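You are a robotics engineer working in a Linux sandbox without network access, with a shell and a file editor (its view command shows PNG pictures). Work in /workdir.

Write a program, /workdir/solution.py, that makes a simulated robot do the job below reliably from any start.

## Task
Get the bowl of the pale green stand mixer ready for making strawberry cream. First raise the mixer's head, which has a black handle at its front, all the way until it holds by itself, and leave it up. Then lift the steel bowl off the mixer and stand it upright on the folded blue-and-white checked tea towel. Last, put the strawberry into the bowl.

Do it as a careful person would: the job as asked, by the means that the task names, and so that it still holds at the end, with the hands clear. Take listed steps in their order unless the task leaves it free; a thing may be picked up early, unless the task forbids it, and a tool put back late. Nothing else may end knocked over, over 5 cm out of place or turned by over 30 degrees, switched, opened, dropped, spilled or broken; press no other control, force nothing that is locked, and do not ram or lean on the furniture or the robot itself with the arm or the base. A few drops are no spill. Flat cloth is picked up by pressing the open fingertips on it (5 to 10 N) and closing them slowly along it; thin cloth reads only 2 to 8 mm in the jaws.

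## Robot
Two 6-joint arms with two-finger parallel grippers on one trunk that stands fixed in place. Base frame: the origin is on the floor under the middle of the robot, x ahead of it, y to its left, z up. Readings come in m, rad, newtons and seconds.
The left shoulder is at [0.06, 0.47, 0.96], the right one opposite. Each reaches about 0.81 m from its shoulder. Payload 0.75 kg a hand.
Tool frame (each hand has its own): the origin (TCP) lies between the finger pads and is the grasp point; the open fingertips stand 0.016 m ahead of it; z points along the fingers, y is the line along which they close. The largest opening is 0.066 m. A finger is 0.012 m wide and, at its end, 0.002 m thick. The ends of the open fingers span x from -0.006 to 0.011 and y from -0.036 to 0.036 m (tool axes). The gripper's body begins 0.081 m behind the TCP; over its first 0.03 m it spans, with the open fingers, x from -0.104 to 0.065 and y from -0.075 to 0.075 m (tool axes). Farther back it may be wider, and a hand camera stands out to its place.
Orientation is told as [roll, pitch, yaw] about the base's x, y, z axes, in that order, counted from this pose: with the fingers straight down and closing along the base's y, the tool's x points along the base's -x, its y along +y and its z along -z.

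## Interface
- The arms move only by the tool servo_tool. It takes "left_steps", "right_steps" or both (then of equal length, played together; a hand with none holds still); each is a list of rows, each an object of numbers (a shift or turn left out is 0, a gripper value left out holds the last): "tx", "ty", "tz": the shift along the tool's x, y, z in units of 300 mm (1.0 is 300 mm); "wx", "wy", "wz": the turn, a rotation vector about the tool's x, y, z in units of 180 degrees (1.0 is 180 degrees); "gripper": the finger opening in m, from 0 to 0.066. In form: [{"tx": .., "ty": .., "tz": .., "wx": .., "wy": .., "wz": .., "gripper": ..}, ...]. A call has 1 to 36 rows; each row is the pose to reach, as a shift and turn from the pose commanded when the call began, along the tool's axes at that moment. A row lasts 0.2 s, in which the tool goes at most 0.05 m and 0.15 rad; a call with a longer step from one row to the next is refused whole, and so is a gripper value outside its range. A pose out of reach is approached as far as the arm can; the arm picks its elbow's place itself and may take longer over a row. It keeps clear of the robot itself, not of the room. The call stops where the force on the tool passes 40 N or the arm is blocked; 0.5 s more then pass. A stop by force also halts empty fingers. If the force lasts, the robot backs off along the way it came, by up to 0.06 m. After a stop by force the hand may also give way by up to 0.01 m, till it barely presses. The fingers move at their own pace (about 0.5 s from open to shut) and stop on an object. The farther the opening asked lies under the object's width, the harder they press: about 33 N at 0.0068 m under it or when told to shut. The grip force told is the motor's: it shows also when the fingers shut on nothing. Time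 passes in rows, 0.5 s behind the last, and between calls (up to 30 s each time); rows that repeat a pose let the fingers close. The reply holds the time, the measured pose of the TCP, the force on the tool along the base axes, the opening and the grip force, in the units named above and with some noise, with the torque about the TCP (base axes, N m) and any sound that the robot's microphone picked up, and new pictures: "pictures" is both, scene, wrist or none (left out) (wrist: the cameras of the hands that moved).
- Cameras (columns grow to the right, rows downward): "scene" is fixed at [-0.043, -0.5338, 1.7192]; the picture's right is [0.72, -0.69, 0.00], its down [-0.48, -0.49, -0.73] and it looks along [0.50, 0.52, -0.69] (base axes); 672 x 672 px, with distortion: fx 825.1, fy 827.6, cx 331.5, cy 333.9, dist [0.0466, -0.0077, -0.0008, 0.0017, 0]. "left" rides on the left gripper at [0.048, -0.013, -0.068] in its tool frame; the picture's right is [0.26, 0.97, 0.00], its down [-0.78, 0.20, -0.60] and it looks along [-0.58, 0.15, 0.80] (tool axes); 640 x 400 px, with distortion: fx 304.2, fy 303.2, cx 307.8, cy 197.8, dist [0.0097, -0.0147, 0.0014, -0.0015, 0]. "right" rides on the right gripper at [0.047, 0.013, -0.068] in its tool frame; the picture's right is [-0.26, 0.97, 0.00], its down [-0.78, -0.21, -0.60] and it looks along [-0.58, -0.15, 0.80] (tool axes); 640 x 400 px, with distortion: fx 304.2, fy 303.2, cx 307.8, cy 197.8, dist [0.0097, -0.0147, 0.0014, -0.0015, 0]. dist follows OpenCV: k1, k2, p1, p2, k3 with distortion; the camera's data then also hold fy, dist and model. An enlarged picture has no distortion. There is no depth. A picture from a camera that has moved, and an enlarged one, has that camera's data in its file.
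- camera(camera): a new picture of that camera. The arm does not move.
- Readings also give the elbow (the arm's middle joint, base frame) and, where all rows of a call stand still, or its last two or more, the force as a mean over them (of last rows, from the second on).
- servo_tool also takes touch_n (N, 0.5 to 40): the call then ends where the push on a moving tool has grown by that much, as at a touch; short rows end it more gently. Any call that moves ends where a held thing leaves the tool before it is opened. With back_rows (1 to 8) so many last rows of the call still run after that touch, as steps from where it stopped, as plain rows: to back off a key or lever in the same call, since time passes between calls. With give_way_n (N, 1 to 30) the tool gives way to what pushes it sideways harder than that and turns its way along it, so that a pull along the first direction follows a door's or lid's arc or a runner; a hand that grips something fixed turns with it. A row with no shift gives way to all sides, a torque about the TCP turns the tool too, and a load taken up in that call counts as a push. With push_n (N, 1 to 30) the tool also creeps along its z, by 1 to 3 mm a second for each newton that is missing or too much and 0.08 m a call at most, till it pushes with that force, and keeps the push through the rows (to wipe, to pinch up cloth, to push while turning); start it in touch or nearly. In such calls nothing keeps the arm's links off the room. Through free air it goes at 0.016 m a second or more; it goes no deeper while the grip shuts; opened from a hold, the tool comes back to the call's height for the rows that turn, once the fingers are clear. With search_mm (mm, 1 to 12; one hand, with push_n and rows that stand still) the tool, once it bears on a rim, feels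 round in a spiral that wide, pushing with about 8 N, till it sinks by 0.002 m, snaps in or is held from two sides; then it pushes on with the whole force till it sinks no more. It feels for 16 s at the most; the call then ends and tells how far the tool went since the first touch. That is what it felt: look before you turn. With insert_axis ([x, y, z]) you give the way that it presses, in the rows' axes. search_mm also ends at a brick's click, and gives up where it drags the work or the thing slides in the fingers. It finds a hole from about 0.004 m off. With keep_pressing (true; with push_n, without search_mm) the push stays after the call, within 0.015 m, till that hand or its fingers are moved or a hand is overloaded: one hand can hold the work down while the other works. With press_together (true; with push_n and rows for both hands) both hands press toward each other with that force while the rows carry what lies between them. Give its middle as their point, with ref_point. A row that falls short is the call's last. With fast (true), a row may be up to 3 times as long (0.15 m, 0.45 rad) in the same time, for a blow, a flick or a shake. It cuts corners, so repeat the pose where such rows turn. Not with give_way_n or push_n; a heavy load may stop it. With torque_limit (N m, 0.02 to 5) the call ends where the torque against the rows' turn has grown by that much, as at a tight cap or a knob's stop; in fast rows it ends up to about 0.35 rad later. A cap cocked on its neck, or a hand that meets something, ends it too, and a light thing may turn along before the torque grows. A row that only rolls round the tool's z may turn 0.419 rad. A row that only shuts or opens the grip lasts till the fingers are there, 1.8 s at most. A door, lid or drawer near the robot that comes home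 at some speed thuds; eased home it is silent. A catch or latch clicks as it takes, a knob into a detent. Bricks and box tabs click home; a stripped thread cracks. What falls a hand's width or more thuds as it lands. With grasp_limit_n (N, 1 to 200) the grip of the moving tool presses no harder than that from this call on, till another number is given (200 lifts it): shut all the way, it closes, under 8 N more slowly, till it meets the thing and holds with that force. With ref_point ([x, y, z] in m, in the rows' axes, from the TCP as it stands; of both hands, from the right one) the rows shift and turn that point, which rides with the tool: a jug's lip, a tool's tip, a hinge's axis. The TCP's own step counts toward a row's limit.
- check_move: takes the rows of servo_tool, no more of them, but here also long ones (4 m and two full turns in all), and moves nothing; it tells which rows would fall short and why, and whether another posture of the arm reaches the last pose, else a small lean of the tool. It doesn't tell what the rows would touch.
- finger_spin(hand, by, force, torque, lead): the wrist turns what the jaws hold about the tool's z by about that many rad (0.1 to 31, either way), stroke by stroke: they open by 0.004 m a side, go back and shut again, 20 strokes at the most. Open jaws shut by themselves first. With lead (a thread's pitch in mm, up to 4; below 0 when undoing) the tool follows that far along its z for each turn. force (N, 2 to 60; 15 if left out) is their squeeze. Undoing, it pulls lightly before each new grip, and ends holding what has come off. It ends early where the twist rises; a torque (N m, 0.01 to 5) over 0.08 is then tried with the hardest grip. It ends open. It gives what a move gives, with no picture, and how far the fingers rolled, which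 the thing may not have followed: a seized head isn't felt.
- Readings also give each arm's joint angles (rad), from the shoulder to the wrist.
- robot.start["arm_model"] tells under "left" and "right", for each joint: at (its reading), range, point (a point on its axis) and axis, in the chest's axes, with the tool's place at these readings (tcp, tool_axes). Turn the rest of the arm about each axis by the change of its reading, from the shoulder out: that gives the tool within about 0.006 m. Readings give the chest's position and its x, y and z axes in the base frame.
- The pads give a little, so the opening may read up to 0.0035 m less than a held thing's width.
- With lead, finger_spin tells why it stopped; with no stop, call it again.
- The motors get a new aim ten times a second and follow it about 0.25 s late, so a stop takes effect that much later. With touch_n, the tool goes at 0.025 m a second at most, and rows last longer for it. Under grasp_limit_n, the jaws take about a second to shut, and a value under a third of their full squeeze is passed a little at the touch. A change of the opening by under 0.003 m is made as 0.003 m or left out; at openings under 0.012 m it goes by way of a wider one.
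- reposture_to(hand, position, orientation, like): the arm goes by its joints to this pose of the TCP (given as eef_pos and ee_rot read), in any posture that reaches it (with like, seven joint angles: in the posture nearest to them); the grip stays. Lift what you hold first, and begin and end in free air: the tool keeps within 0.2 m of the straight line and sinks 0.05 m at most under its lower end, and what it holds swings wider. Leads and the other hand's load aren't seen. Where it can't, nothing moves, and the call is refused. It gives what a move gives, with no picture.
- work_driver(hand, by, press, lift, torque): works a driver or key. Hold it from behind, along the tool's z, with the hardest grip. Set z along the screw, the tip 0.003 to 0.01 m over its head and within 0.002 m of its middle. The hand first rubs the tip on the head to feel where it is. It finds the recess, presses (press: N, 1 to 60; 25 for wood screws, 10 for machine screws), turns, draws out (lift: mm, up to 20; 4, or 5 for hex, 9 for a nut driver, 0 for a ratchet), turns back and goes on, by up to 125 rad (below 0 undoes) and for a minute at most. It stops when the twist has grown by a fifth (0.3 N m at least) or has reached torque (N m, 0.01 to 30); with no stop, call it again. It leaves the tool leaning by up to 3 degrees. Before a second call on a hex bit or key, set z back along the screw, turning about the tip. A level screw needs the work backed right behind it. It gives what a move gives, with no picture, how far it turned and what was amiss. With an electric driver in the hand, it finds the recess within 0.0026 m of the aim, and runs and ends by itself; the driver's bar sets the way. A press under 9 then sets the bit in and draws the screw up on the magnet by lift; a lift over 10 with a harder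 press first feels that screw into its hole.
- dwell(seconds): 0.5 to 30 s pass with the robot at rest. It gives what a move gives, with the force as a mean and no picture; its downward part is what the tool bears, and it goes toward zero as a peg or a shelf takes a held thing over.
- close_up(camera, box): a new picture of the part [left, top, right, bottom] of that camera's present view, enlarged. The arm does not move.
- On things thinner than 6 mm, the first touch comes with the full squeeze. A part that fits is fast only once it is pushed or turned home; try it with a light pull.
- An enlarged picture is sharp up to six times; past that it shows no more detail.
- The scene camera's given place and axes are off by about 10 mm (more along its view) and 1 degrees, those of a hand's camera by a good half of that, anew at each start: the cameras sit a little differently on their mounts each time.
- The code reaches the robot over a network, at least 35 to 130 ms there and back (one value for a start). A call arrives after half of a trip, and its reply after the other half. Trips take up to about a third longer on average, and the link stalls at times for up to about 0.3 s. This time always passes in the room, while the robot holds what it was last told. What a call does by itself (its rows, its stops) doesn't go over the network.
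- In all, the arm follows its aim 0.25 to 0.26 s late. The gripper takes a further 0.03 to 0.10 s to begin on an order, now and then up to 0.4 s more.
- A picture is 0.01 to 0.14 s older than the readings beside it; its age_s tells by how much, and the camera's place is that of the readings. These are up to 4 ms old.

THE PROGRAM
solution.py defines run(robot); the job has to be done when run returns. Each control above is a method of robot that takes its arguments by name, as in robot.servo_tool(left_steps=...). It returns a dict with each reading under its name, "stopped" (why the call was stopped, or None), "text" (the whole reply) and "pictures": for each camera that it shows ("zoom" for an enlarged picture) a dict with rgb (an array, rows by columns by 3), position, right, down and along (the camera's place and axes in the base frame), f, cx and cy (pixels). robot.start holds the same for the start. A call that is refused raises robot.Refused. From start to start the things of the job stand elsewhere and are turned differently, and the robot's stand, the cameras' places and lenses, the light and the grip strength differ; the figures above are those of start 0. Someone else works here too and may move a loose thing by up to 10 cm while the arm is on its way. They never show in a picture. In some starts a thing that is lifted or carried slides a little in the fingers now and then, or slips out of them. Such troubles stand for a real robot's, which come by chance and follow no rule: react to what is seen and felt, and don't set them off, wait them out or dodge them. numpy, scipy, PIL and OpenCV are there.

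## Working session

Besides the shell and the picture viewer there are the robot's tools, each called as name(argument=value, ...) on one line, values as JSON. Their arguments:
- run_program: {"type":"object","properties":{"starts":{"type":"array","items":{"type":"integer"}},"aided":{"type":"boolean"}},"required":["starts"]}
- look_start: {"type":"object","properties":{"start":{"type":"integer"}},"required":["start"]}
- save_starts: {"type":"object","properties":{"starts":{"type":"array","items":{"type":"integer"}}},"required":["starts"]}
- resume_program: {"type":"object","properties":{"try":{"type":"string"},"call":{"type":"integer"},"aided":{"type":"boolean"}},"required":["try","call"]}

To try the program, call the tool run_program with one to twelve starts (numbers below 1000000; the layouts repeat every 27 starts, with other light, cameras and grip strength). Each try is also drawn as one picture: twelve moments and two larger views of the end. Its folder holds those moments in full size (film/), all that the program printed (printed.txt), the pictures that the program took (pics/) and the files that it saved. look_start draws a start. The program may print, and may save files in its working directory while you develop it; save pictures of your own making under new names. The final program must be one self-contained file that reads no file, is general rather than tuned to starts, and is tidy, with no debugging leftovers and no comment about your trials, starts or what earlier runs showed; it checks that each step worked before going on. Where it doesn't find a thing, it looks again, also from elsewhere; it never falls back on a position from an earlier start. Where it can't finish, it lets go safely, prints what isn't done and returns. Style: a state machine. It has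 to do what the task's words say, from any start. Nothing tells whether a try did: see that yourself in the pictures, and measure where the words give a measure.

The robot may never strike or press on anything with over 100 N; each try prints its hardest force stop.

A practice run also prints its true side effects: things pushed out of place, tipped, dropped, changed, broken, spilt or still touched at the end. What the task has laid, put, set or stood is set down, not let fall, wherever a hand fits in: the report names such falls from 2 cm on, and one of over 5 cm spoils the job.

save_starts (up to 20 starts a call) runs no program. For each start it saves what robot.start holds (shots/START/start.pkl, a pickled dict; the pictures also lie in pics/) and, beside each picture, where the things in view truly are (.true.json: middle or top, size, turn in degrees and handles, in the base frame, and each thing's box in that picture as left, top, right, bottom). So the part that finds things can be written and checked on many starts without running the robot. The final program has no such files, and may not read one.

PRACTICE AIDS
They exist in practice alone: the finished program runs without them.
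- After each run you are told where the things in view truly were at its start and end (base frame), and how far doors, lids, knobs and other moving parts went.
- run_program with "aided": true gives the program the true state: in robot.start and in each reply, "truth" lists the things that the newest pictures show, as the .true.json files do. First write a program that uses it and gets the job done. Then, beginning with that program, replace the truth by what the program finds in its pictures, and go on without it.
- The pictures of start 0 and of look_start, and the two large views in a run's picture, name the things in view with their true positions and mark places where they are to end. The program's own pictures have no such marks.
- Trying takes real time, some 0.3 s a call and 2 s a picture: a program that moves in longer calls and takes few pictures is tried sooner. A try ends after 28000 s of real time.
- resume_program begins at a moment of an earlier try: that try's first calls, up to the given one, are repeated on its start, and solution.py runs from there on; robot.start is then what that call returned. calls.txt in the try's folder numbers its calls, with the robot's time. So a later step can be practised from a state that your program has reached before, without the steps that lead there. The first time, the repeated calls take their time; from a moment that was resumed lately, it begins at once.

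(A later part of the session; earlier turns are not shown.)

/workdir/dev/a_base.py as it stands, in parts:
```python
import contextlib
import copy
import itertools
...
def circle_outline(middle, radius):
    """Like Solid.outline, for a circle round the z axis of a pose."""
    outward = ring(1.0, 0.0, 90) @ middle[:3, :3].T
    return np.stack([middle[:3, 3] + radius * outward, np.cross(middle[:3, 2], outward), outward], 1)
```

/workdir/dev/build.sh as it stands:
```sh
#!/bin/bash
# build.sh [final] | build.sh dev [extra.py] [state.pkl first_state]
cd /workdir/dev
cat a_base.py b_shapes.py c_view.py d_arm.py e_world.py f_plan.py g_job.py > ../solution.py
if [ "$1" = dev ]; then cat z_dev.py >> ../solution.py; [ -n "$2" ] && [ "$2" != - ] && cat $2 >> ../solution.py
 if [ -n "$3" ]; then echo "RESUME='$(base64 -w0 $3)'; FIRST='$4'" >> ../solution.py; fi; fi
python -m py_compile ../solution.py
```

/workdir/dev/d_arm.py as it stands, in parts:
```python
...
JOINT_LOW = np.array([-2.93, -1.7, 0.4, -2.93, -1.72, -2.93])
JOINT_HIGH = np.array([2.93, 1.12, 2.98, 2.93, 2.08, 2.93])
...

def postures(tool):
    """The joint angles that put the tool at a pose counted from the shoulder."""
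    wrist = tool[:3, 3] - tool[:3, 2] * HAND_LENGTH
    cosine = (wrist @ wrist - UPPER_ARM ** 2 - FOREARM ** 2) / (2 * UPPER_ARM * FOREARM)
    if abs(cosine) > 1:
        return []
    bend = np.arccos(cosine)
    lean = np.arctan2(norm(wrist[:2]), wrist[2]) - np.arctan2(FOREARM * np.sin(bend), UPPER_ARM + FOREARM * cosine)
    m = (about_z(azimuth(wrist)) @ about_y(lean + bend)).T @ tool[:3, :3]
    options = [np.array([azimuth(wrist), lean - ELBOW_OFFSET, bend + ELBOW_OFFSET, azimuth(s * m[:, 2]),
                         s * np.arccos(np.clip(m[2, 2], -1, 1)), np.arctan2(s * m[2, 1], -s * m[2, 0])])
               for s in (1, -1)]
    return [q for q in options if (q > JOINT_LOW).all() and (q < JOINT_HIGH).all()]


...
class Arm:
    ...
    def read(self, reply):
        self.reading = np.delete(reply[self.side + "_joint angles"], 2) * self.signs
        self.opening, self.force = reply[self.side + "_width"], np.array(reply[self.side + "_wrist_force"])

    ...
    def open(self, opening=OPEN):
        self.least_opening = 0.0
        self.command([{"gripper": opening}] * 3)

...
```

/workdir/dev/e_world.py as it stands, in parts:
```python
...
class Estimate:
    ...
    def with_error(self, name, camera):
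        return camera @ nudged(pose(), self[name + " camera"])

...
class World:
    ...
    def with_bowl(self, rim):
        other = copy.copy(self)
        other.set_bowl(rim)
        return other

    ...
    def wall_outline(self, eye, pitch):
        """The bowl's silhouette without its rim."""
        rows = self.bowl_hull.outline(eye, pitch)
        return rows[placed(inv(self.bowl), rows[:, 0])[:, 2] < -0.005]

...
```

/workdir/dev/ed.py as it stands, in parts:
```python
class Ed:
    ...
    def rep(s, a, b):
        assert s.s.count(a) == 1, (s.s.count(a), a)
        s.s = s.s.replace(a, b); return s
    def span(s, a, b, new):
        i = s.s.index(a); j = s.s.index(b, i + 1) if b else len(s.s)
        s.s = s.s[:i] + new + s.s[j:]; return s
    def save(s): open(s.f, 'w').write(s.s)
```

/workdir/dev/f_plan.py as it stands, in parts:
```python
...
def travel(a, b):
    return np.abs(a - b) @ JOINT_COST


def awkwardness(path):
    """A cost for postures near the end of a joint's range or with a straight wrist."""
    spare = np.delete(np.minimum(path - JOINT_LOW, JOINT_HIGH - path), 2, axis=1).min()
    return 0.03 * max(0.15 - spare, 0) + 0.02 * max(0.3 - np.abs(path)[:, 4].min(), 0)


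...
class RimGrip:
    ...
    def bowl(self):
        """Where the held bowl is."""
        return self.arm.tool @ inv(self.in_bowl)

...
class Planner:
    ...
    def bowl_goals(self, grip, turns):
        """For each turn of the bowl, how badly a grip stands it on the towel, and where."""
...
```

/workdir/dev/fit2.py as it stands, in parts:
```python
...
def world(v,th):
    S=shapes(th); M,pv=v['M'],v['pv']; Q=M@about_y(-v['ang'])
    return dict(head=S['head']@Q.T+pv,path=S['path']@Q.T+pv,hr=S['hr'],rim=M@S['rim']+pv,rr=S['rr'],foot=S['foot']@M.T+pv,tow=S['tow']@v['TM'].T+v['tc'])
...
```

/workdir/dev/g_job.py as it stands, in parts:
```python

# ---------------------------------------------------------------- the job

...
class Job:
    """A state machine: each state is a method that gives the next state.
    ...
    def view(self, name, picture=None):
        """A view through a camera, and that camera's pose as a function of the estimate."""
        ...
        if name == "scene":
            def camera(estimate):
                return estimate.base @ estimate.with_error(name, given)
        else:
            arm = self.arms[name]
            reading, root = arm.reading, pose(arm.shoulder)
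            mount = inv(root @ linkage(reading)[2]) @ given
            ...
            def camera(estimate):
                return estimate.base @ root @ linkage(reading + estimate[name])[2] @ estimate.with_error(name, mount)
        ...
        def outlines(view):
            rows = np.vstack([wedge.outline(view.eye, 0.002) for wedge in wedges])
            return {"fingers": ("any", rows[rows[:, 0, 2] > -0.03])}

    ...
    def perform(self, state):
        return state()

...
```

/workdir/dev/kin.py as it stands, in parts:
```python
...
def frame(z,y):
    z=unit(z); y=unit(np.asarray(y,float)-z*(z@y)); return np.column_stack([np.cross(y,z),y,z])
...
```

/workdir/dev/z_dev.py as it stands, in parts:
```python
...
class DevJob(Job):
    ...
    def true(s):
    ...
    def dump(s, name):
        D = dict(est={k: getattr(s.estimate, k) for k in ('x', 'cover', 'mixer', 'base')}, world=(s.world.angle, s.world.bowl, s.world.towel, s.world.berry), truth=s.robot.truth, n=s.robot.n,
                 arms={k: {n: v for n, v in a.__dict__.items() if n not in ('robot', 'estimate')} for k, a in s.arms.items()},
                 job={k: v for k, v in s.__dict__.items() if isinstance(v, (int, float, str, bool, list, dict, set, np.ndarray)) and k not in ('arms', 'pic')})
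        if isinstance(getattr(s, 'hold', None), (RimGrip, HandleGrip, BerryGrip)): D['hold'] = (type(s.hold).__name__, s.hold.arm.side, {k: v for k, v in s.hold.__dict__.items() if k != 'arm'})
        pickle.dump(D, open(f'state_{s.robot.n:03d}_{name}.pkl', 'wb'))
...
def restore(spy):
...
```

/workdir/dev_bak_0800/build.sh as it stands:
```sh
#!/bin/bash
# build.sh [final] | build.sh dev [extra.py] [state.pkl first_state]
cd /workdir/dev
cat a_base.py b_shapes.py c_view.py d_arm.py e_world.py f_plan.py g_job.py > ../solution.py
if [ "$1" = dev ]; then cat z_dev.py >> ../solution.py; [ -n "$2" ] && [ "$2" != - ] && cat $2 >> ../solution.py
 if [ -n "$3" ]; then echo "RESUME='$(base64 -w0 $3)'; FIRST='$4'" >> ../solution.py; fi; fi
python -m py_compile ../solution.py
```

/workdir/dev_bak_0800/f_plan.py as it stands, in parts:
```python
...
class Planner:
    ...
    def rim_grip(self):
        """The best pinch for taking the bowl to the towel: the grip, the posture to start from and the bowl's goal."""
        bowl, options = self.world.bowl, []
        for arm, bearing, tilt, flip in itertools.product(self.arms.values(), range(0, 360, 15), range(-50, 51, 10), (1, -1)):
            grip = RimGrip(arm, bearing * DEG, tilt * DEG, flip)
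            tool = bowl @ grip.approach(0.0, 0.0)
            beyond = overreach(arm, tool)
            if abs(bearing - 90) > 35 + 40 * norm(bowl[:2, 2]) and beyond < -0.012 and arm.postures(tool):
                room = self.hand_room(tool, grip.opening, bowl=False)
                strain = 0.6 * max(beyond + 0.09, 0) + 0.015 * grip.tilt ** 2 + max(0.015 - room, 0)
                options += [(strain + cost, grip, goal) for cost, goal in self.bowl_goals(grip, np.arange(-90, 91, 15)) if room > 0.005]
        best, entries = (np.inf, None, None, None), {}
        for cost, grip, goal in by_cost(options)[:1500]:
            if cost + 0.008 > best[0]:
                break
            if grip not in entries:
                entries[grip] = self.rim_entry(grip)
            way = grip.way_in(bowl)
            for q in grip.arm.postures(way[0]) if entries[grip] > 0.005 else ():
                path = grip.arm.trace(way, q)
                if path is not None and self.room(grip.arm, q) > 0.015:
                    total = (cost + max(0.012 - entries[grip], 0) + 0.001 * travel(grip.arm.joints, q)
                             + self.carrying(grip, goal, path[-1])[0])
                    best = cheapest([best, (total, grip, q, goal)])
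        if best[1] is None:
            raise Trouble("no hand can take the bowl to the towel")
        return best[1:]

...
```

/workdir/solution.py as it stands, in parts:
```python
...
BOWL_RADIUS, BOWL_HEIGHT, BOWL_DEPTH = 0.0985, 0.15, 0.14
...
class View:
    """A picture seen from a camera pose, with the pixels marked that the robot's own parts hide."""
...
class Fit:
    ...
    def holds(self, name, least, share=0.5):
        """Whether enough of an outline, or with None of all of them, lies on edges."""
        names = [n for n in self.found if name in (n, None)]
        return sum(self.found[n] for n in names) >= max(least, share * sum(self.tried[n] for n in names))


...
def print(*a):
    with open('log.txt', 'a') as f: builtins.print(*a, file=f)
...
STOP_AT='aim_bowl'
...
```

```bash
cd /workdir/dev && sed -n 271,530p g_job.py; cat z_dev.py
```

```text
        if path is None:
            return False
        arm.direct_load(raising_direction(arm.tool[:3, 3]), 0.062)
        arm.sag[2] -= 0.0002 * max(arm.stretching_force - 5, 0)
        free = arm.play(path[1:], 0.25, loaded=True, hold_tip=True)
        if not free:
            arm.load *= 0.4
        return free

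    def renew_hold(self):
        """Takes the handle, which has slid deep into the jaws, with the fingertips again."""
        arm = self.hold.arm
        arm.unload()
        arm.open(0.018)
        self.slide(arm, [arm.tool, backed(arm.tool, 0.012)], 0.3, 0.006, hold_tip=True)
        if not arm.grasp(0.003, 0.018):
            raise Trouble("the fingers missed the handle")

    def raise_head(self):
        """Where the shoulder is too weak for the head, the wrist levers it up and the shoulder follows unloaded."""
        grip, arm = self.hold, self.hold.arm
        on_pads = arm.opening

        def ahead():
            """How far the handle lies ahead of the grasp point: the jaws widen toward the palm."""
            return np.interp(on_pads - arm.opening, [0.0008, 0.0027, 0.0046], [0.009, 0.002, -0.006])

        def handle_angle():
            return azimuth(backed(arm.tool, -ahead())[[0, 2], 3])

        zero = handle_angle() - self.world.angle
        step, stalls, levering, renewals = 2 * DEG, 0, bool(grip.side), 0 if grip.side else 2
        for _ in range(80):
            before = self.world.angle
            if levering:
                self.push_handle(0, -LEVER)
                step = np.clip(HEAD_TRAVEL + DEG - before, 1.5 * DEG, 4.6 * DEG)
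            free = self.push_handle(step, LEVER * levering)
            self.world.set_head(np.clip(handle_angle() - zero, 0, HEAD_TRAVEL))
            gain, left = self.world.angle - before, HEAD_TRAVEL - self.world.angle
            stalls = stalls + 1 if gain < (0.5 if levering else 0.2) * DEG else 0
            if left < 0.3 * DEG or stalls > 14 or (left < 2.5 * DEG and (stalls > 1 - levering or not free)):
                break
            if 1.5 * DEG < left < 9 * DEG and ahead() < 0.003 and renewals:
                self.renew_hold()
                renewals -= 1
            levering = bool(grip.side) or (left > HEAD_TRAVEL / 2 and (levering or stalls > 7))
            step = np.clip(1.2 * gain, 1.2 * DEG, 5 * DEG if left > 12 * DEG else 2 * DEG)
        self.let_go()
        return self.check_head

    # States: the bowl

    def check_bowl(self):
        world = self.world
        if world.towel is None or world.off_towel(placed(world.bowl, BOWL_MIDDLE)) > TOWEL_SIDE:
            known = [] if world.towel is None else [world.towel[:3, 3]]
            world.towel = self.search(find_towel, known + list(ROUND_MIXER), MIXER)
            if world.towel is None:
                return self.give_up("bowl", "The towel was not found.")
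        found = self.search(find_bowl_and_towel, [world.bowl[:3, 3], world.towel[:3, 3]], MIXER)
        if found is None:
            return self.give_up("bowl", "The bowl was not found.")
        bowl, world.towel = found
        world.set_bowl(bowl)
        allowed = BOWL_ON_TOWEL if "bowl" in self.done or self.tries["bowl"] > 3 else BOWL_CENTRED
        if world.off_towel(placed(bowl, BOWL_FOOT)) > allowed or bowl[2, 2] < np.cos(BOWL_TILT):
            return self.attempt("bowl", self.grasp_bowl)
        self.done.add("bowl")
        return self.finish if "berry" in self.done else self.check_berry

    def grasp_bowl(self):
        grip, start, self.goal = self.plan(self.planner.rim_grip)
        arm, way = grip.arm, grip.way_in(self.world.bowl)
        self.go(arm, start)
        if not self.look(arm.side, ("rim", "foot"))[1]:
            raise Trouble("the bowl's rim is not where it was")
        self.hold = grip
        self.slide(arm, way[:2])
        arm.open(grip.opening)
        self.slide(arm, way[1:], pace=0.4)
        if not arm.grasp(0.0012, 0.014):
            raise Trouble("the fingers missed the bowl's rim")
        return self.carry_bowl

    def move_bowl(self, way, tolerance):
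        """Carries the held bowl through some poses, in short parts so that the arm keeps up with its load."""
        for first in range(0, len(way) - 1, 3):
            tools = [self.hold.tool(bowl) for bowl in way[first:first + 4]]
            self.slide(self.hold.arm, tools, 0.4, tolerance if first + 4 >= len(way) else 0.015)

    def carry_bowl(self):
        grip, arm = self.hold, self.hold.arm
        way = self.planner.carrying(grip, self.goal, arm.joints)[1]
        if way is None:
            raise Trouble("the bowl has no free way")
        arm.take_up(placed(inv(grip.in_bowl), BOWL_MIDDLE))
        self.move_bowl([grip.bowl(), way[0]], 0.007)
        if grip.bowl()[2, 3] < way[0][2, 3] - 0.018:
            raise Trouble("the bowl does not come up")
        self.move_bowl(way, 0.01)
        return self.aim_bowl

    def aim_bowl(self):
        """Sees how the bowl hangs and where the towel is by now, and brings the bowl upright over it."""
        grip, arm, world = self.hold, self.hold.arm, self.world
        world.set_bowl(grip.bowl())
        view, _ = self.look("scene", MIXER)
        hanging = first_found(fit_bowl(view, world, world.bowl, [shift] * 3 + [swing] * 3, grip.in_bowl[:3, 3])
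                              for shift, swing in ((0.004, 0.1), (0.012, 0.2)))
        if hanging is not None:
            world.set_bowl(hanging)
            grip.in_bowl = inv(hanging) @ arm.tool
        towel = find_towel(view, world)
        if towel is not None:
            world.towel = towel
        goals = by_cost(self.planner.bowl_goals(grip, np.arange(-45, 46, 5)))
        way = first_found(self.planner.carrying(grip, goal, arm.joints)[1] for _, goal in goals)
        if way is not None:
            self.move_bowl([world.bowl] + way[1:], 0.02)
        return self.stand_bowl

    def stand_bowl(self):
        """Lowers the held bowl till it stands, and lets go of it."""
        grip, arm, world = self.hold, self.hold.arm, self.world
        bowl = grip.bowl()
        standing = world.level_under(bowl[:3, 3], 0.04) + BOWL_HEIGHT + arm.tool[2, 3] - bowl[2, 3]
        self.lower(arm, standing)
        arm.put_down()
        self.lower(arm, standing - 0.004)
        world.set_bowl(grip.bowl())
        self.let_go()
        return self.check_head

    # States: the strawberry

    def check_berry(self):
        world, berry = self.world, None
        inside = placed(world.bowl, -UP * (BOWL_DEPTH - BERRY_HEIGHT / 2))
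        known = [] if world.berry is None else [world.berry]
        if known and world.in_bowl(world.berry):
            arm = min(self.arms.values(), key=lambda arm: norm(arm.tool[:3, 3] - inside))
            berry = first_found(find_berry(view, world) for view, _ in self.inspect(arm, inside, 0.3, tries=2))
        world.berry = berry if berry is not None else self.search(find_berry, known + [inside] + list(ROUND_MIXER))
        if world.berry is None:
            return self.give_up("berry", "The strawberry was not found.")
        if not world.in_bowl(world.berry):
            return self.attempt("berry", self.grasp_berry)
        self.done.add("berry")
        self.park()
        return self.check_head

    def follow_berry(self, arm):
        """Takes the strawberry's place from a hand's camera; its size there also tells how high the hand is."""
        view, camera = self.view(arm.side)
        known = self.world.berry
        spots = [view.eye + ray * distance for ray, distance in berry_sightings(view)]
        spot = min(spots, key=lambda spot: norm(spot - known), default=None)
        if spot is None or norm(spot - known) > 0.05:
            raise Trouble("the strawberry is not where it was")
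        sighted = placed(inv(view.camera), spot)
        self.estimate.loosen(arm.side, 0.2)
        self.estimate.correct(lambda estimate: placed(camera(estimate), sighted)[2] - known[2], 0.002)
        self.world.berry = placed(camera(self.estimate), sighted) * FLAT + known[2] * UP

    def grasp_berry(self):
        grip, start = self.plan(self.planner.berry_grip)
        arm, world = grip.arm, self.world
        self.go(arm, start)
        self.look(arm.side)
        self.follow_berry(arm)
        if self.planner.hand_room(grip.tool(world.berry), berry=False, table=False) < 0:
            raise Trouble("the strawberry lies too near something else for this grip")
        self.hold = grip
        self.slide(arm, [arm.tool, backed(grip.tool(world.berry), 0.045)])
        self.follow_berry(arm)
        self.slide(arm, [arm.tool, backed(grip.tool(world.berry), 0.035), grip.tool(world.berry)], 0.3)
        if not arm.grasp(0.018, 0.045, BERRY_FORCE):
            raise Trouble("the fingers missed the strawberry")
        return self.carry_berry

    def carry_berry(self):
        grip, arm, world = self.hold, self.hold.arm, self.world
        self.slide(arm, self.planner.way_out(grip), 0.4, 0.02)
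        world.berry = None
        self.go(arm, grip.above, margin=0.03, pace=0.6)
        if world.in_bowl(grip.goal[:3, 3]) and not self.look(arm.side)[1]:
            bowl = find_standing_bowl(self.look("scene", MIXER)[0], world)
            if bowl is not None:
                grip.goal = shifted(grip.goal, (bowl - world.bowl)[:3, 3] * FLAT)
                world.set_bowl(bowl)
        top, higher, goal = way_up(grip.goal)[::-1]
        arm.straight = STRAIGHT_ELBOW_SINKING
        self.slide(arm, [arm.tool, top, higher], tolerance=0.008)
        self.slide(arm, [higher, goal], 0.35, 0.005)
        return self.release_berry

    def release_berry(self):
        self.world.berry = self.hold.arm.tool[:3, 3]
        self.let_go()
        return self.check_berry

    # States: trouble and the end

    def recover(self):
        """Puts down what is held and frees the hand."""
        grip, world = self.hold, self.world
        if grip is None:
            return self.check_head
        arm, tool = grip.arm, grip.arm.tool
        holding, arm.least_opening = arm.holding, 0.0
        if isinstance(grip, RimGrip) and arm.burden is not None:
            if holding:
                return self.stand_bowl
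            world.set_bowl(grip.bowl())
        if isinstance(grip, BerryGrip) and holding:
            inside = world.in_bowl(tool[:3, 3])
            floor = world.bowl[2, 3] - BOWL_DEPTH if inside else world.level_under(tool[:3, 3], 0.04)
            self.slide(arm, [tool, shifted(tool, UP * (floor + BERRY_HEIGHT - tool[2, 3]))], 0.3, 0.01)
            return self.release_berry
        self.let_go()
        return self.check_head

    def finish(self):
        with contextlib.suppress(Trouble):
            self.park()
        return self.report

    def report(self):
        undone = [words for step, words in STEPS.items() if step not in self.done]
        print("Not done: " + "; ".join(undone) + "." if undone else "Done.")

    def perform(self, state):
        return state()

    def run(self):
        state, troubles = self.find_mixer, 0
        while state:
            try:
                state = self.perform(state)
            except Trouble as trouble:
                print(f"Trouble: {trouble}.")
                troubles += 1
                if not self.tries["head"] or troubles > MOST_TROUBLES + 2:
                    state = self.report
                else:
                    state = self.recover if troubles < MOST_TROUBLES or self.hold else self.finish


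def run(robot):
    Job(robot).run()


# ================= dev only
import pickle, base64, time as _time, traceback
np.set_printoptions(suppress=True, linewidth=220)
RESUME = None
import builtins
def print(*a):
    with open('log.txt', 'a') as f: builtins.print(*a, file=f)
class Spy:
    def __init__(s, robot): s.r = robot; s.start = robot.start; s.Refused = robot.Refused; s.n = 0; s.truth = {}; s.note(robot.start); s.job = None
    def note(s, r):
        for t in r.get('truth') or []: s.truth[t['name']] = t
    def __getattr__(s, name):
        def call(**kw):
            r = getattr(s.r, name)(**kw); s.n += 1; s.note(r); s.last = r
            if name == 'reposture_to': print('* skip_to', r['stopped'])
            if name == 'servo_tool':
                k = 'left' if 'left_steps' in kw else 'right'
                ex = [l.replace('the force on the tool passed its limit at 40 N (the readings are from after the stop)', 'FORCE').replace('; the commanded pose is now the measured one', '').replace(' (left hand)', '').replace(' (right hand)', '')[:150] for l in r['text'].split('\n') if l and not l.startswith(('t:', 'left_', 'right_', 'chest', 'right joints', 'left joints', 'stops so'))]
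                s.line = f"   #{s.n} t={r['t']:.0f} {k[0]} rows={len(kw[k+'_steps'])} F={r[k+'_wrist_force']} w={r[k+'_width']} g={r[k+'_grasp_force']}" + (f' {ex}' if ex else '')
            return r
        return call
_command = Arm.command
def command(self, rows, **o):
    try: r = _command(self, rows, **o)
    except Trouble: print(getattr(self.robot, 'line', '')); raise
    print(self.robot.line, 'p', (self.tool[:3, 3]*1e3).round().astype(int), 'q', self.joints.round(2)); return r
def torques(arm, r):
    q = arm.reading; T = linkage(q)[2]
    J = np.column_stack([gap(T, linkage(q + d)[2]) for d in np.eye(6)*1e-5])*1e5
    return -J.T @ np.r_[r[arm.side + '_wrist_force'], r[arm.side + '_moment']]
_follow = Arm.follow
VERBOSE = False
def follow(self, aims, pace, floor=None):
    ok = _follow(self, aims, pace, floor)
    if VERBOSE: print('      lead', ((self.aim - self.reading)*1e3).round().astype(int))
    return ok
Arm.follow = follow
Arm.command = command
LAST = [None]; STOP_AT = None
_efit = Estimate.fit
def efit(s, *a):
    r = _efit(s, *a); LAST[0] = r[0]; return r
Estimate.fit = efit
def traced(name, fmt):
    f = globals()[name]
    def g(*a):
        r = f(*a); print('*', name, None if r is None else fmt(r)); return r
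    globals()[name] = g
mm = lambda v: (np.asarray(v)*1e3).round().astype(int)
traced('find_head', lambda a: round(a/DEG, 1)); traced('find_towel', lambda t: (mm(t[:2, 3]), round(azimuth(t[:3, 0])/DEG))); traced('find_berry', mm)
for _n in ('fit_bowl', 'find_fallen_bowl'): traced(_n, lambda b: f'mid {mm(placed(b, [0, 0, -.075]))} foot {mm(placed(b, [0, 0, -.15]))} tilt {np.arccos(min(b[2, 2], 1))/DEG:.1f}')
_rg = Planner.rim_grip
def rg(s):
    g, q, goal = _rg(s); print('* rim_grip', g.arm.side, round(g.bearing/DEG), round(g.tilt/DEG), g.flip, round(g.lean/DEG), mm(goal[:3, 3]), round(azimuth(goal[:3, 0])/DEG)); return g, q, goal
Planner.rim_grip = rg
_bg = Planner.berry_grip
def bg(s):
    g, q = _bg(s); print('* berry_grip', g.arm.side, 'tilt', round(np.arccos(-g.axes[2, 2])/DEG), 'goal', mm(g.goal[:3, 3]), round(np.arccos(-g.goal[2, 2])/DEG), q.round(1), g.above.round(1)); return g, q
Planner.berry_grip = bg
_sh = World.set_head
class DevJob(Job):
    def push_handle(s, *a):
        r = Job.push_handle(s, *a); print('from', round(s.world.angle/DEG, 1)); return r
    def true_mixer(s):
        T = s.robot.truth
        if 'stand mixer head' not in T: return None
        H = T['stand mixer head']; return pose(H['pivot'], about_z(azimuth(np.cross(UP, H['axis']))))
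    def draw(s, picture, view, outl, tag=''):
        im = (255*(picture['rgb'][..., ::-1]/255.)**.75).astype(np.uint8).copy()
        im[view.hidden > 0] = im[view.hidden > 0]*0.85+[30, 0, 0]
        for name, (cue, rows) in outl.items():
            if len(rows):
                for p in view.project(rows[view.shows(rows[:, 0]), 0]): cv2.circle(im, tuple((p*8).astype(int)), 9, {'green': (0, 0, 255), 'dark': (0, 255, 255), 'any': (0, 255, 0), 'blue': (255, 0, 255)}[cue], -1, cv2.LINE_AA, 3)
        cv2.putText(im, f'{s.robot.n} {tag}', (4, 16), 0, 0.6, (0, 255, 255), 2); cv2.imwrite(f'fit_{s.robot.n:03d}.jpg', im)
    def picture(s, name):
        s.pic = Job.picture(s, name); return s.pic
    def look(s, name, things=LANDMARKS):
        before = {k: a.tool for k, a in s.arms.items()}
        view, ok = Job.look(s, name, things); f = LAST[0]; M = s.true_mixer()
        d = gap(before[name], s.arms[name].tool) if name != 'scene' else f.x
        print(f'  look#{s.robot.n}', name, ok, ' '.join(f'{k}:{f.found[k]}/{f.tried[k]}' for k in f.found), 'shift', (d[:3]*1e3).round(1), np.degrees(d[3:]).round(1), '|z|', norm(f.z).round(1), '' if M is None else 'mixer err '+str((gap(M, inv(s.estimate.base))*1e3).round()[[0, 1, 2, 5]]))
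        s.draw(s.pic, f.view, f.outlines(f.view), name); return view, ok
    def true(s):
        T, M = s.robot.truth, s.true_mixer()
        if M is None: return ''
        out = f"head {T['stand mixer head']['now']}"
        if 'mixer bowl' in T:
            b = T['mixer bowl']; yaw = b['yaw']*DEG - azimuth(M[:3, 0]); c = placed(inv(M), b['centre']) - 0.0185*heading(yaw)
            out += f" bowl {(c*1e3).round().astype(int)} tilt {b['tilt']} yaw {(yaw/DEG - 90 + 180) % 360 - 180:.0f} foot {b['foot_top_z'][0]}"
        for k in ('folded tea towel', 'hulled strawberry'):
            if k in T: out += f" {k.split()[-1]} {(placed(inv(M), T[k]['centre'])*1e3).round().astype(int)}"
        return out
    def move_bowl(s, way, tolerance):
        Job.move_bowl(s, way, tolerance); print('* moved', s.true(), 'nominal', (s.hold.bowl()[:3, 3]*1e3).round(), 'load', (s.hold.arm.load*1e3).round())
    def follow_berry(s, arm):
        b = arm.tool
        try: Job.follow_berry(s, arm)
        finally: print('* follow', mm(s.world.berry), 'shift', mm(gap(b, arm.tool)[:3]))
    def let_go(s):
        print('* let go', s.true()); Job.let_go(s)
    def dump(s, name):
        D = dict(est={k: getattr(s.estimate, k) for k in ('x', 'cover', 'mixer', 'base')}, world=(s.world.angle, s.world.bowl, s.world.towel, s.world.berry), truth=s.robot.truth, n=s.robot.n,
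                 arms={k: {n: v for n, v in a.__dict__.items() if n not in ('robot', 'estimate')} for k, a in s.arms.items()},
                 job={k: v for k, v in s.__dict__.items() if isinstance(v, (int, float, str, bool, list, dict, set, np.ndarray)) and k not in ('arms', 'pic')})
        if isinstance(getattr(s, 'hold', None), (RimGrip, HandleGrip, BerryGrip)): D['hold'] = (type(s.hold).__name__, s.hold.arm.side, {k: v for k, v in s.hold.__dict__.items() if k != 'arm'})
        pickle.dump(D, open(f'state_{s.robot.n:03d}_{name}.pkl', 'wb'))
    def perform(s, state):
        T = s.robot.truth
        print(f'== {state.__name__} call {s.robot.n} cpu {_time.process_time():.0f}', s.true()); s.dump(state.__name__)
        if state.__name__ == STOP_AT: return None
        return state()
def restore(spy):
    D = pickle.loads(base64.b64decode(RESUME)); s = object.__new__(DevJob); s.robot = spy; s.estimate = Estimate(); s.estimate.__dict__.update(D['est']); s.world = World(); s.__dict__.update(D['job'])
    s.world.set_head(D['world'][0]); s.world.set_bowl(D['world'][1]); s.world.towel, s.world.berry = D['world'][2:]; s.arms = {}; spy.truth = {**D['truth'], **spy.truth}; spy.n = D['n']
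    for k, v in D['arms'].items(): a = s.arms[k] = object.__new__(Arm); a.__dict__.update(v); a.robot, a.estimate = spy, s.estimate
    s.hold = None
    if 'done' not in D['job']: s.done = set(STEPS) - set(s.undone); s.tries = dict(head=1, bowl=0, berry=0)
    if 'hold' in D: s.hold = object.__new__(globals()[D['hold'][0]]); s.hold.__dict__.update(D['hold'][2]); s.hold.arm = s.arms[D['hold'][1]]
    for a in s.arms.values():
        if not hasattr(a, 'straight'): a.straight = STRAIGHT_ELBOW; a.sag = a.sag - droop(a.reading)
        a.__dict__.setdefault('burden', None); a.__dict__.setdefault('overloaded', False); a.signs = np.array([-1, 1, 1, -1, 1, -1]) if a.side == 'left' else np.ones(6); a.__dict__.setdefault('least_opening', 0.0); a.__dict__.setdefault('oriented', a.side == D.get('hold', (0, 0))[1])
    [a.read(spy.start) for a in s.arms.values()]; s.planner = Planner(s.world, s.arms); return s
def run(robot):
    spy = Spy(robot); job = restore(spy) if RESUME else DevJob(spy)
    if RESUME: job.find_mixer = getattr(job, FIRST)
    try: job.run()
    except Exception: print(traceback.format_exc())
    job.dump('end')
```

```bash
cd /workdir/dev && cp -r /workdir/dev /workdir/dev_bak_1630 && awk 'length > 120 {print FILENAME": "FNR": "length": "$0}' a_base.py b_shapes.py c_view.py d_arm.py e_world.py f_plan.py g_job.py; ./build.sh && python - <<'E'
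import re,ast
s=open('/workdir/solution.py').read()
t=ast.parse(s)
names=set()
for n in ast.walk(t):
    if isinstance(n,(ast.FunctionDef,ast.ClassDef)): names.add(n.name)
for n in t.body:
    if isinstance(n,ast.Assign):
        for x in n.targets:
            for y in ast.walk(x):
                if isinstance(y,ast.Name): names.add(y.id)
for n in sorted(names):
    c=len(re.findall(r'\b'+n+r'\b',s))
    if c<2: print('unused',n)
E
python -m pyflakes ../solution.py 2>&1 | head; cat ed.py; cat ../ev.sh ../s4.sh
```

```text
e_world.py: 193: 121:     checks = seen & (cv2.dilate(blue * seen, np.ones((5, 5))) > 0.25) & (texture > 0.1) & (cv2.blur(dark, (5, 5)) < -1.9)
e_world.py: 254: 121:         rows = np.vstack([circle_outline(guess, BOWL_RADIUS)[::2], world.with_bowl(guess).wall_outline(view.eye, 0.012)])
f_plan.py: 125: 122:     """A pinch on the bowl's wall at a bearing, the hand tilted along the rim and its inner finger a chord of the wall."""
f_plan.py: 230: 121:         ways = [way + [goal] for way in ways if (np.array(way) > JOINT_LOW).all() and (np.array(way) < JOINT_HIGH).all()]
f_plan.py: 338: 126:         for arm, bearing, tilt, flip in itertools.product(self.arms.values(), range(0, 360, 15), range(-50, 51, 10), (1, -1)):
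f_plan.py: 345: 136:                 options += [(strain + cost, grip, goal) for cost, goal in self.bowl_goals(grip, np.arange(-90, 91, 15)) if room > 0.005]
f_plan.py: 356: 121:                     total = cost + max(0.012 - entries[grip], 0) + 0.001 * travel(grip.arm.joints, q) + awkwardness(path)
g_job.py: 64: 123:         fit, after = self.estimate.fit(View(picture, arm.mount), lambda estimate: estimate.with_error(arm.side, arm.mount),
g_job.py: 77: 128:         fit, after = self.estimate.fit(view, camera, self.world.outlines(*things), (0.001, 0.002 if name == "scene" else 0.004))
unused __getitem__
python3.13: No module named pyflakes
class Ed:
    def __init__(s, f): s.f = f; s.s = open(f).read()
    def rep(s, a, b):
        assert s.s.count(a) == 1, (s.s.count(a), a)
        s.s = s.s.replace(a, b); return s
    def span(s, a, b, new):
        i = s.s.index(a); j = s.s.index(b, i + 1) if b else len(s.s)
        s.s = s.s[:i] + new + s.s[j:]; return s
    def save(s): open(s.f, 'w').write(s.s)
#!/bin/bash
# one line of states and troubles per try
for d in /workdir/runs/$1_start*; do
 echo -n "$(basename $d): "; grep -E '^==|^Trouble|^Not done|^Done|^The |Error|skip_to|look#.* False|heard|left the tool' $d/log.txt | sed -E 's/^== ([a-z_]+) call ([0-9]+).*/\1@\2/; s/^ +look#([0-9]+) ([a-z]+) False.*/[no fit \2#\1]/; s/^ +#([0-9]+) t=.*\[(.*(heard|left the tool).*)\].*/[#\1 \2]/' | grep -vE '^(check_|finish|report|find_mixer|release|stand_bowl|aim_bowl|raise_head)' | tr '\n' ' ' | cut -c1-${2:-600}; echo
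done
#!/bin/bash
# compact events
/workdir/s3.sh $1 ${2:-find_mixer} 400 | sed -E 's/head [0-9.-]+ bowl/bowl/; s/ towel \[ ?86 -220 -224\]//; s/ mixer err.*//; s/strawberry \[/berry [/; s/ cpu [0-9]+//' | cut -c1-${3:-150}
```

```bash
cd /workdir/dev && python - <<'E'
from ed import Ed
Ed('a_base.py').rep('import contextlib\n', '''"""Raises the stand mixer's head, stands its bowl on the tea towel and puts the strawberry into the bowl.

The things are found by fitting their outlines to the pictures; the same fits tell how far the joint readings
are off. Grips and ways are planned in the mixer's frame. The state machine that does the job is the class Job.
"""

import contextlib
''').save()
Ed('e_world.py').rep('''    checks = seen & (cv2.dilate(blue * seen, np.ones((5, 5))) > 0.25) & (texture > 0.1) & (cv2.blur(dark, (5, 5)) < -1.9)
''', '''    near_blue = cv2.dilate(blue * seen, np.ones((5, 5))) > 0.25
    checks = seen & near_blue & (texture > 0.1) & (cv2.blur(dark, (5, 5)) < -1.9)
''').rep('''        rows = np.vstack([circle_outline(guess, BOWL_RADIUS)[::2], world.with_bowl(guess).wall_outline(view.eye, 0.012)])
''', '''        wall = world.with_bowl(guess).wall_outline(view.eye, 0.012)
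        rows = np.vstack([circle_outline(guess, BOWL_RADIUS)[::2], wall])
''').save()
Ed('f_plan.py').rep("A pinch on the bowl's wall at a bearing, the hand tilted along the rim and its inner finger a chord of the wall.", "A pinch on the bowl's wall at a bearing, the hand tilted along the rim, its inner finger a chord of the wall."
).rep('''        ways = [way + [goal] for way in ways if (np.array(way) > JOINT_LOW).all() and (np.array(way) < JOINT_HIGH).all()]
''', '''        ways = [way + [goal] for way in ways if in_range(way)]
''').rep('''        for arm, bearing, tilt, flip in itertools.product(self.arms.values(), range(0, 360, 15), range(-50, 51, 10), (1, -1)):
''', '''        bearings, tilts, turns = range(0, 360, 15), range(-50, 51, 10), np.arange(-90, 91, 15)
        for arm, bearing, tilt, flip in itertools.product(self.arms.values(), bearings, tilts, (1, -1)):
''').rep('''                options += [(strain + cost, grip, goal) for cost, goal in self.bowl_goals(grip, np.arange(-90, 91, 15)) if room > 0.005]
''', '''                if room > 0.005:
                    options += [(strain + cost, grip, goal) for cost, goal in self.bowl_goals(grip, turns)]
''').rep('''                    total = cost + max(0.012 - entries[grip], 0) + 0.001 * travel(grip.arm.joints, q) + awkwardness(path)
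''', '''                    total = (cost + max(0.012 - entries[grip], 0) + 0.001 * travel(grip.arm.joints, q)
                             + awkwardness(path))
''').save()
Ed('d_arm.py').rep('''def postures(tool):
    """The joint angles''', '''def in_range(q):
    return (JOINT_LOW < q).all() and (JOINT_HIGH > q).all()


def postures(tool):
    """The joint angles''').rep('if (q > JOINT_LOW).all() and (q < JOINT_HIGH).all()]', 'if in_range(q)]').save()
Ed('g_job.py').rep('''        fit, after = self.estimate.fit(View(picture, arm.mount), lambda estimate: estimate.with_error(arm.side, arm.mount),
                                       outlines, (0.0005, 0.002))
''', '''        def camera(estimate):
            return estimate.with_error(arm.side, arm.mount)

        fit, after = self.estimate.fit(View(picture, arm.mount), camera, outlines, (0.0005, 0.002))
''').rep('''        fit, after = self.estimate.fit(view, camera, self.world.outlines(*things), (0.001, 0.002 if name == "scene" else 0.004))
        if not (fit.holds(None, 22, 0.55) or fit.holds("rim", 14, 0.7)):
''', '''        noise = (0.001, 0.002 if name == "scene" else 0.004)
        fit, after = self.estimate.fit(view, camera, self.world.outlines(*things), noise)
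        if not (fit.holds(None, 22, 0.55) or fit.holds("rim", 14, 0.7) or fit.holds("rim", 35, 0.62)):
''').rep('''    def perform(self, state):
        return state()

''', '').rep('state = self.perform(state)', 'state = state()').save()
Ed('z_dev.py').span('    def perform(s, state):', 'def restore(spy):', '''def _wrap(name):
    def state(s):
        print(f'== {name} call {s.robot.n} cpu {_time.process_time():.0f}', s.true()); s.dump(name)
        if name == STOP_AT: return None
        return getattr(Job, name)(s)
    setattr(DevJob, name, state)
for _n in 'find_mixer check_head grasp_handle raise_head check_bowl grasp_bowl carry_bowl aim_bowl stand_bowl check_berry grasp_berry carry_berry release_berry recover finish report'.split(): _wrap(_n)
''').save()
E
./build.sh && awk 'length > 120 {print FNR": "length}' ../solution.py; grep -n "^class \|^# -----" ../solution.py | head -40; python - <<'E'
s=open('/workdir/solution.py').read().split('\n')
for i,l in enumerate(s):
    if l.startswith(('# ------','class ','def ')) and i>12:
        if not (s[i-1]=='' and s[i-2]=='') : print(i+1,repr(s[i-2][:30]),repr(s[i-1][:30]),l[:50])
        elif s[i-3]=='': print('3 blank',i+1,l[:50])
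E
tail -c 200 ../solution.py; grep -n "perform" x*.py
```

```text
17:# ---------------------------------------------------------------- choosing
34:# ---------------------------------------------------------------- geometry
115:class Solid:
167:# ---------------------------------------------------------------- shapes (m)
221:# ---------------------------------------------------------------- pictures
230:class View:
338:class Fit:
429:# ---------------------------------------------------------------- the arms
446:class Trouble(Exception):
537:class Arm:
777:# ---------------------------------------------------------------- what is known
780:class Estimate:
837:class World:
924:# ---------------------------------------------------------------- finding things
1089:# ---------------------------------------------------------------- planning
1174:class HandleGrip:
1212:class RimGrip:
1252:class BerryGrip:
1268:class Planner:
1530:# ---------------------------------------------------------------- the job
1543:class Job:
17 'from scipy.spatial.transform i' '' # ------------------------------------------------
1089 '                return berry' '    return None' # ------------------------------------------------
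                    state = self.report
                else:
                    state = self.recover if troubles < MOST_TROUBLES or self.hold else self.finish


def run(robot):
    Job(robot).run()
```

```bash
cd /workdir/dev && printf '\n\n\n' >> e_world.py && python - <<'E'
s=open('e_world.py').read().rstrip('\n')+'\n\n\n'; open('e_world.py','w').write(s)
s=open('g_job.py').read().rstrip('\n')+'\n'; open('g_job.py','w').write(s)
E
./build.sh && sed -n 1085,1094p ../solution.py && sed -n 1526,1535p ../solution.py && wc ../solution.py; python -c "
for s in range(200,227): print(s, s%27, end=' | ')"
```

```text
            berry = at_level(level)
            if abs(world.level_under(berry, 0.0) - level) < 0.001 and 0.75 < distance / norm(berry - view.eye) < 1.4:
                return berry
    return None


# ---------------------------------------------------------------- planning

FULL_STRETCH = 0.595
LEVER = 0.06
        if not options:
            raise Trouble("no hand can take the strawberry to the bowl")
        _, arm, tool, q, goal, above = cheapest(options)
        return BerryGrip(arm, tool[:3, :3], goal, above), q


# ---------------------------------------------------------------- the job

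STEPS = {"head": "raising the mixer's head", "bowl": "standing the bowl on the towel",
         "berry": "putting the strawberry into the bowl"}
 2050 11750 99388 ../solution.py
200 11 | 201 12 | 202 13 | 203 14 | 204 15 | 205 16 | 206 17 | 207 18 | 208 19 | 209 20 | 210 21 | 211 22 | 212 23 | 213 24 | 214 25 | 215 26 | 216 0 | 217 1 | 218 2 | 219 3 | 220 4 | 221 5 | 222 6 | 223 7 | 224 8 | 225 9 | 226 10 | 
```

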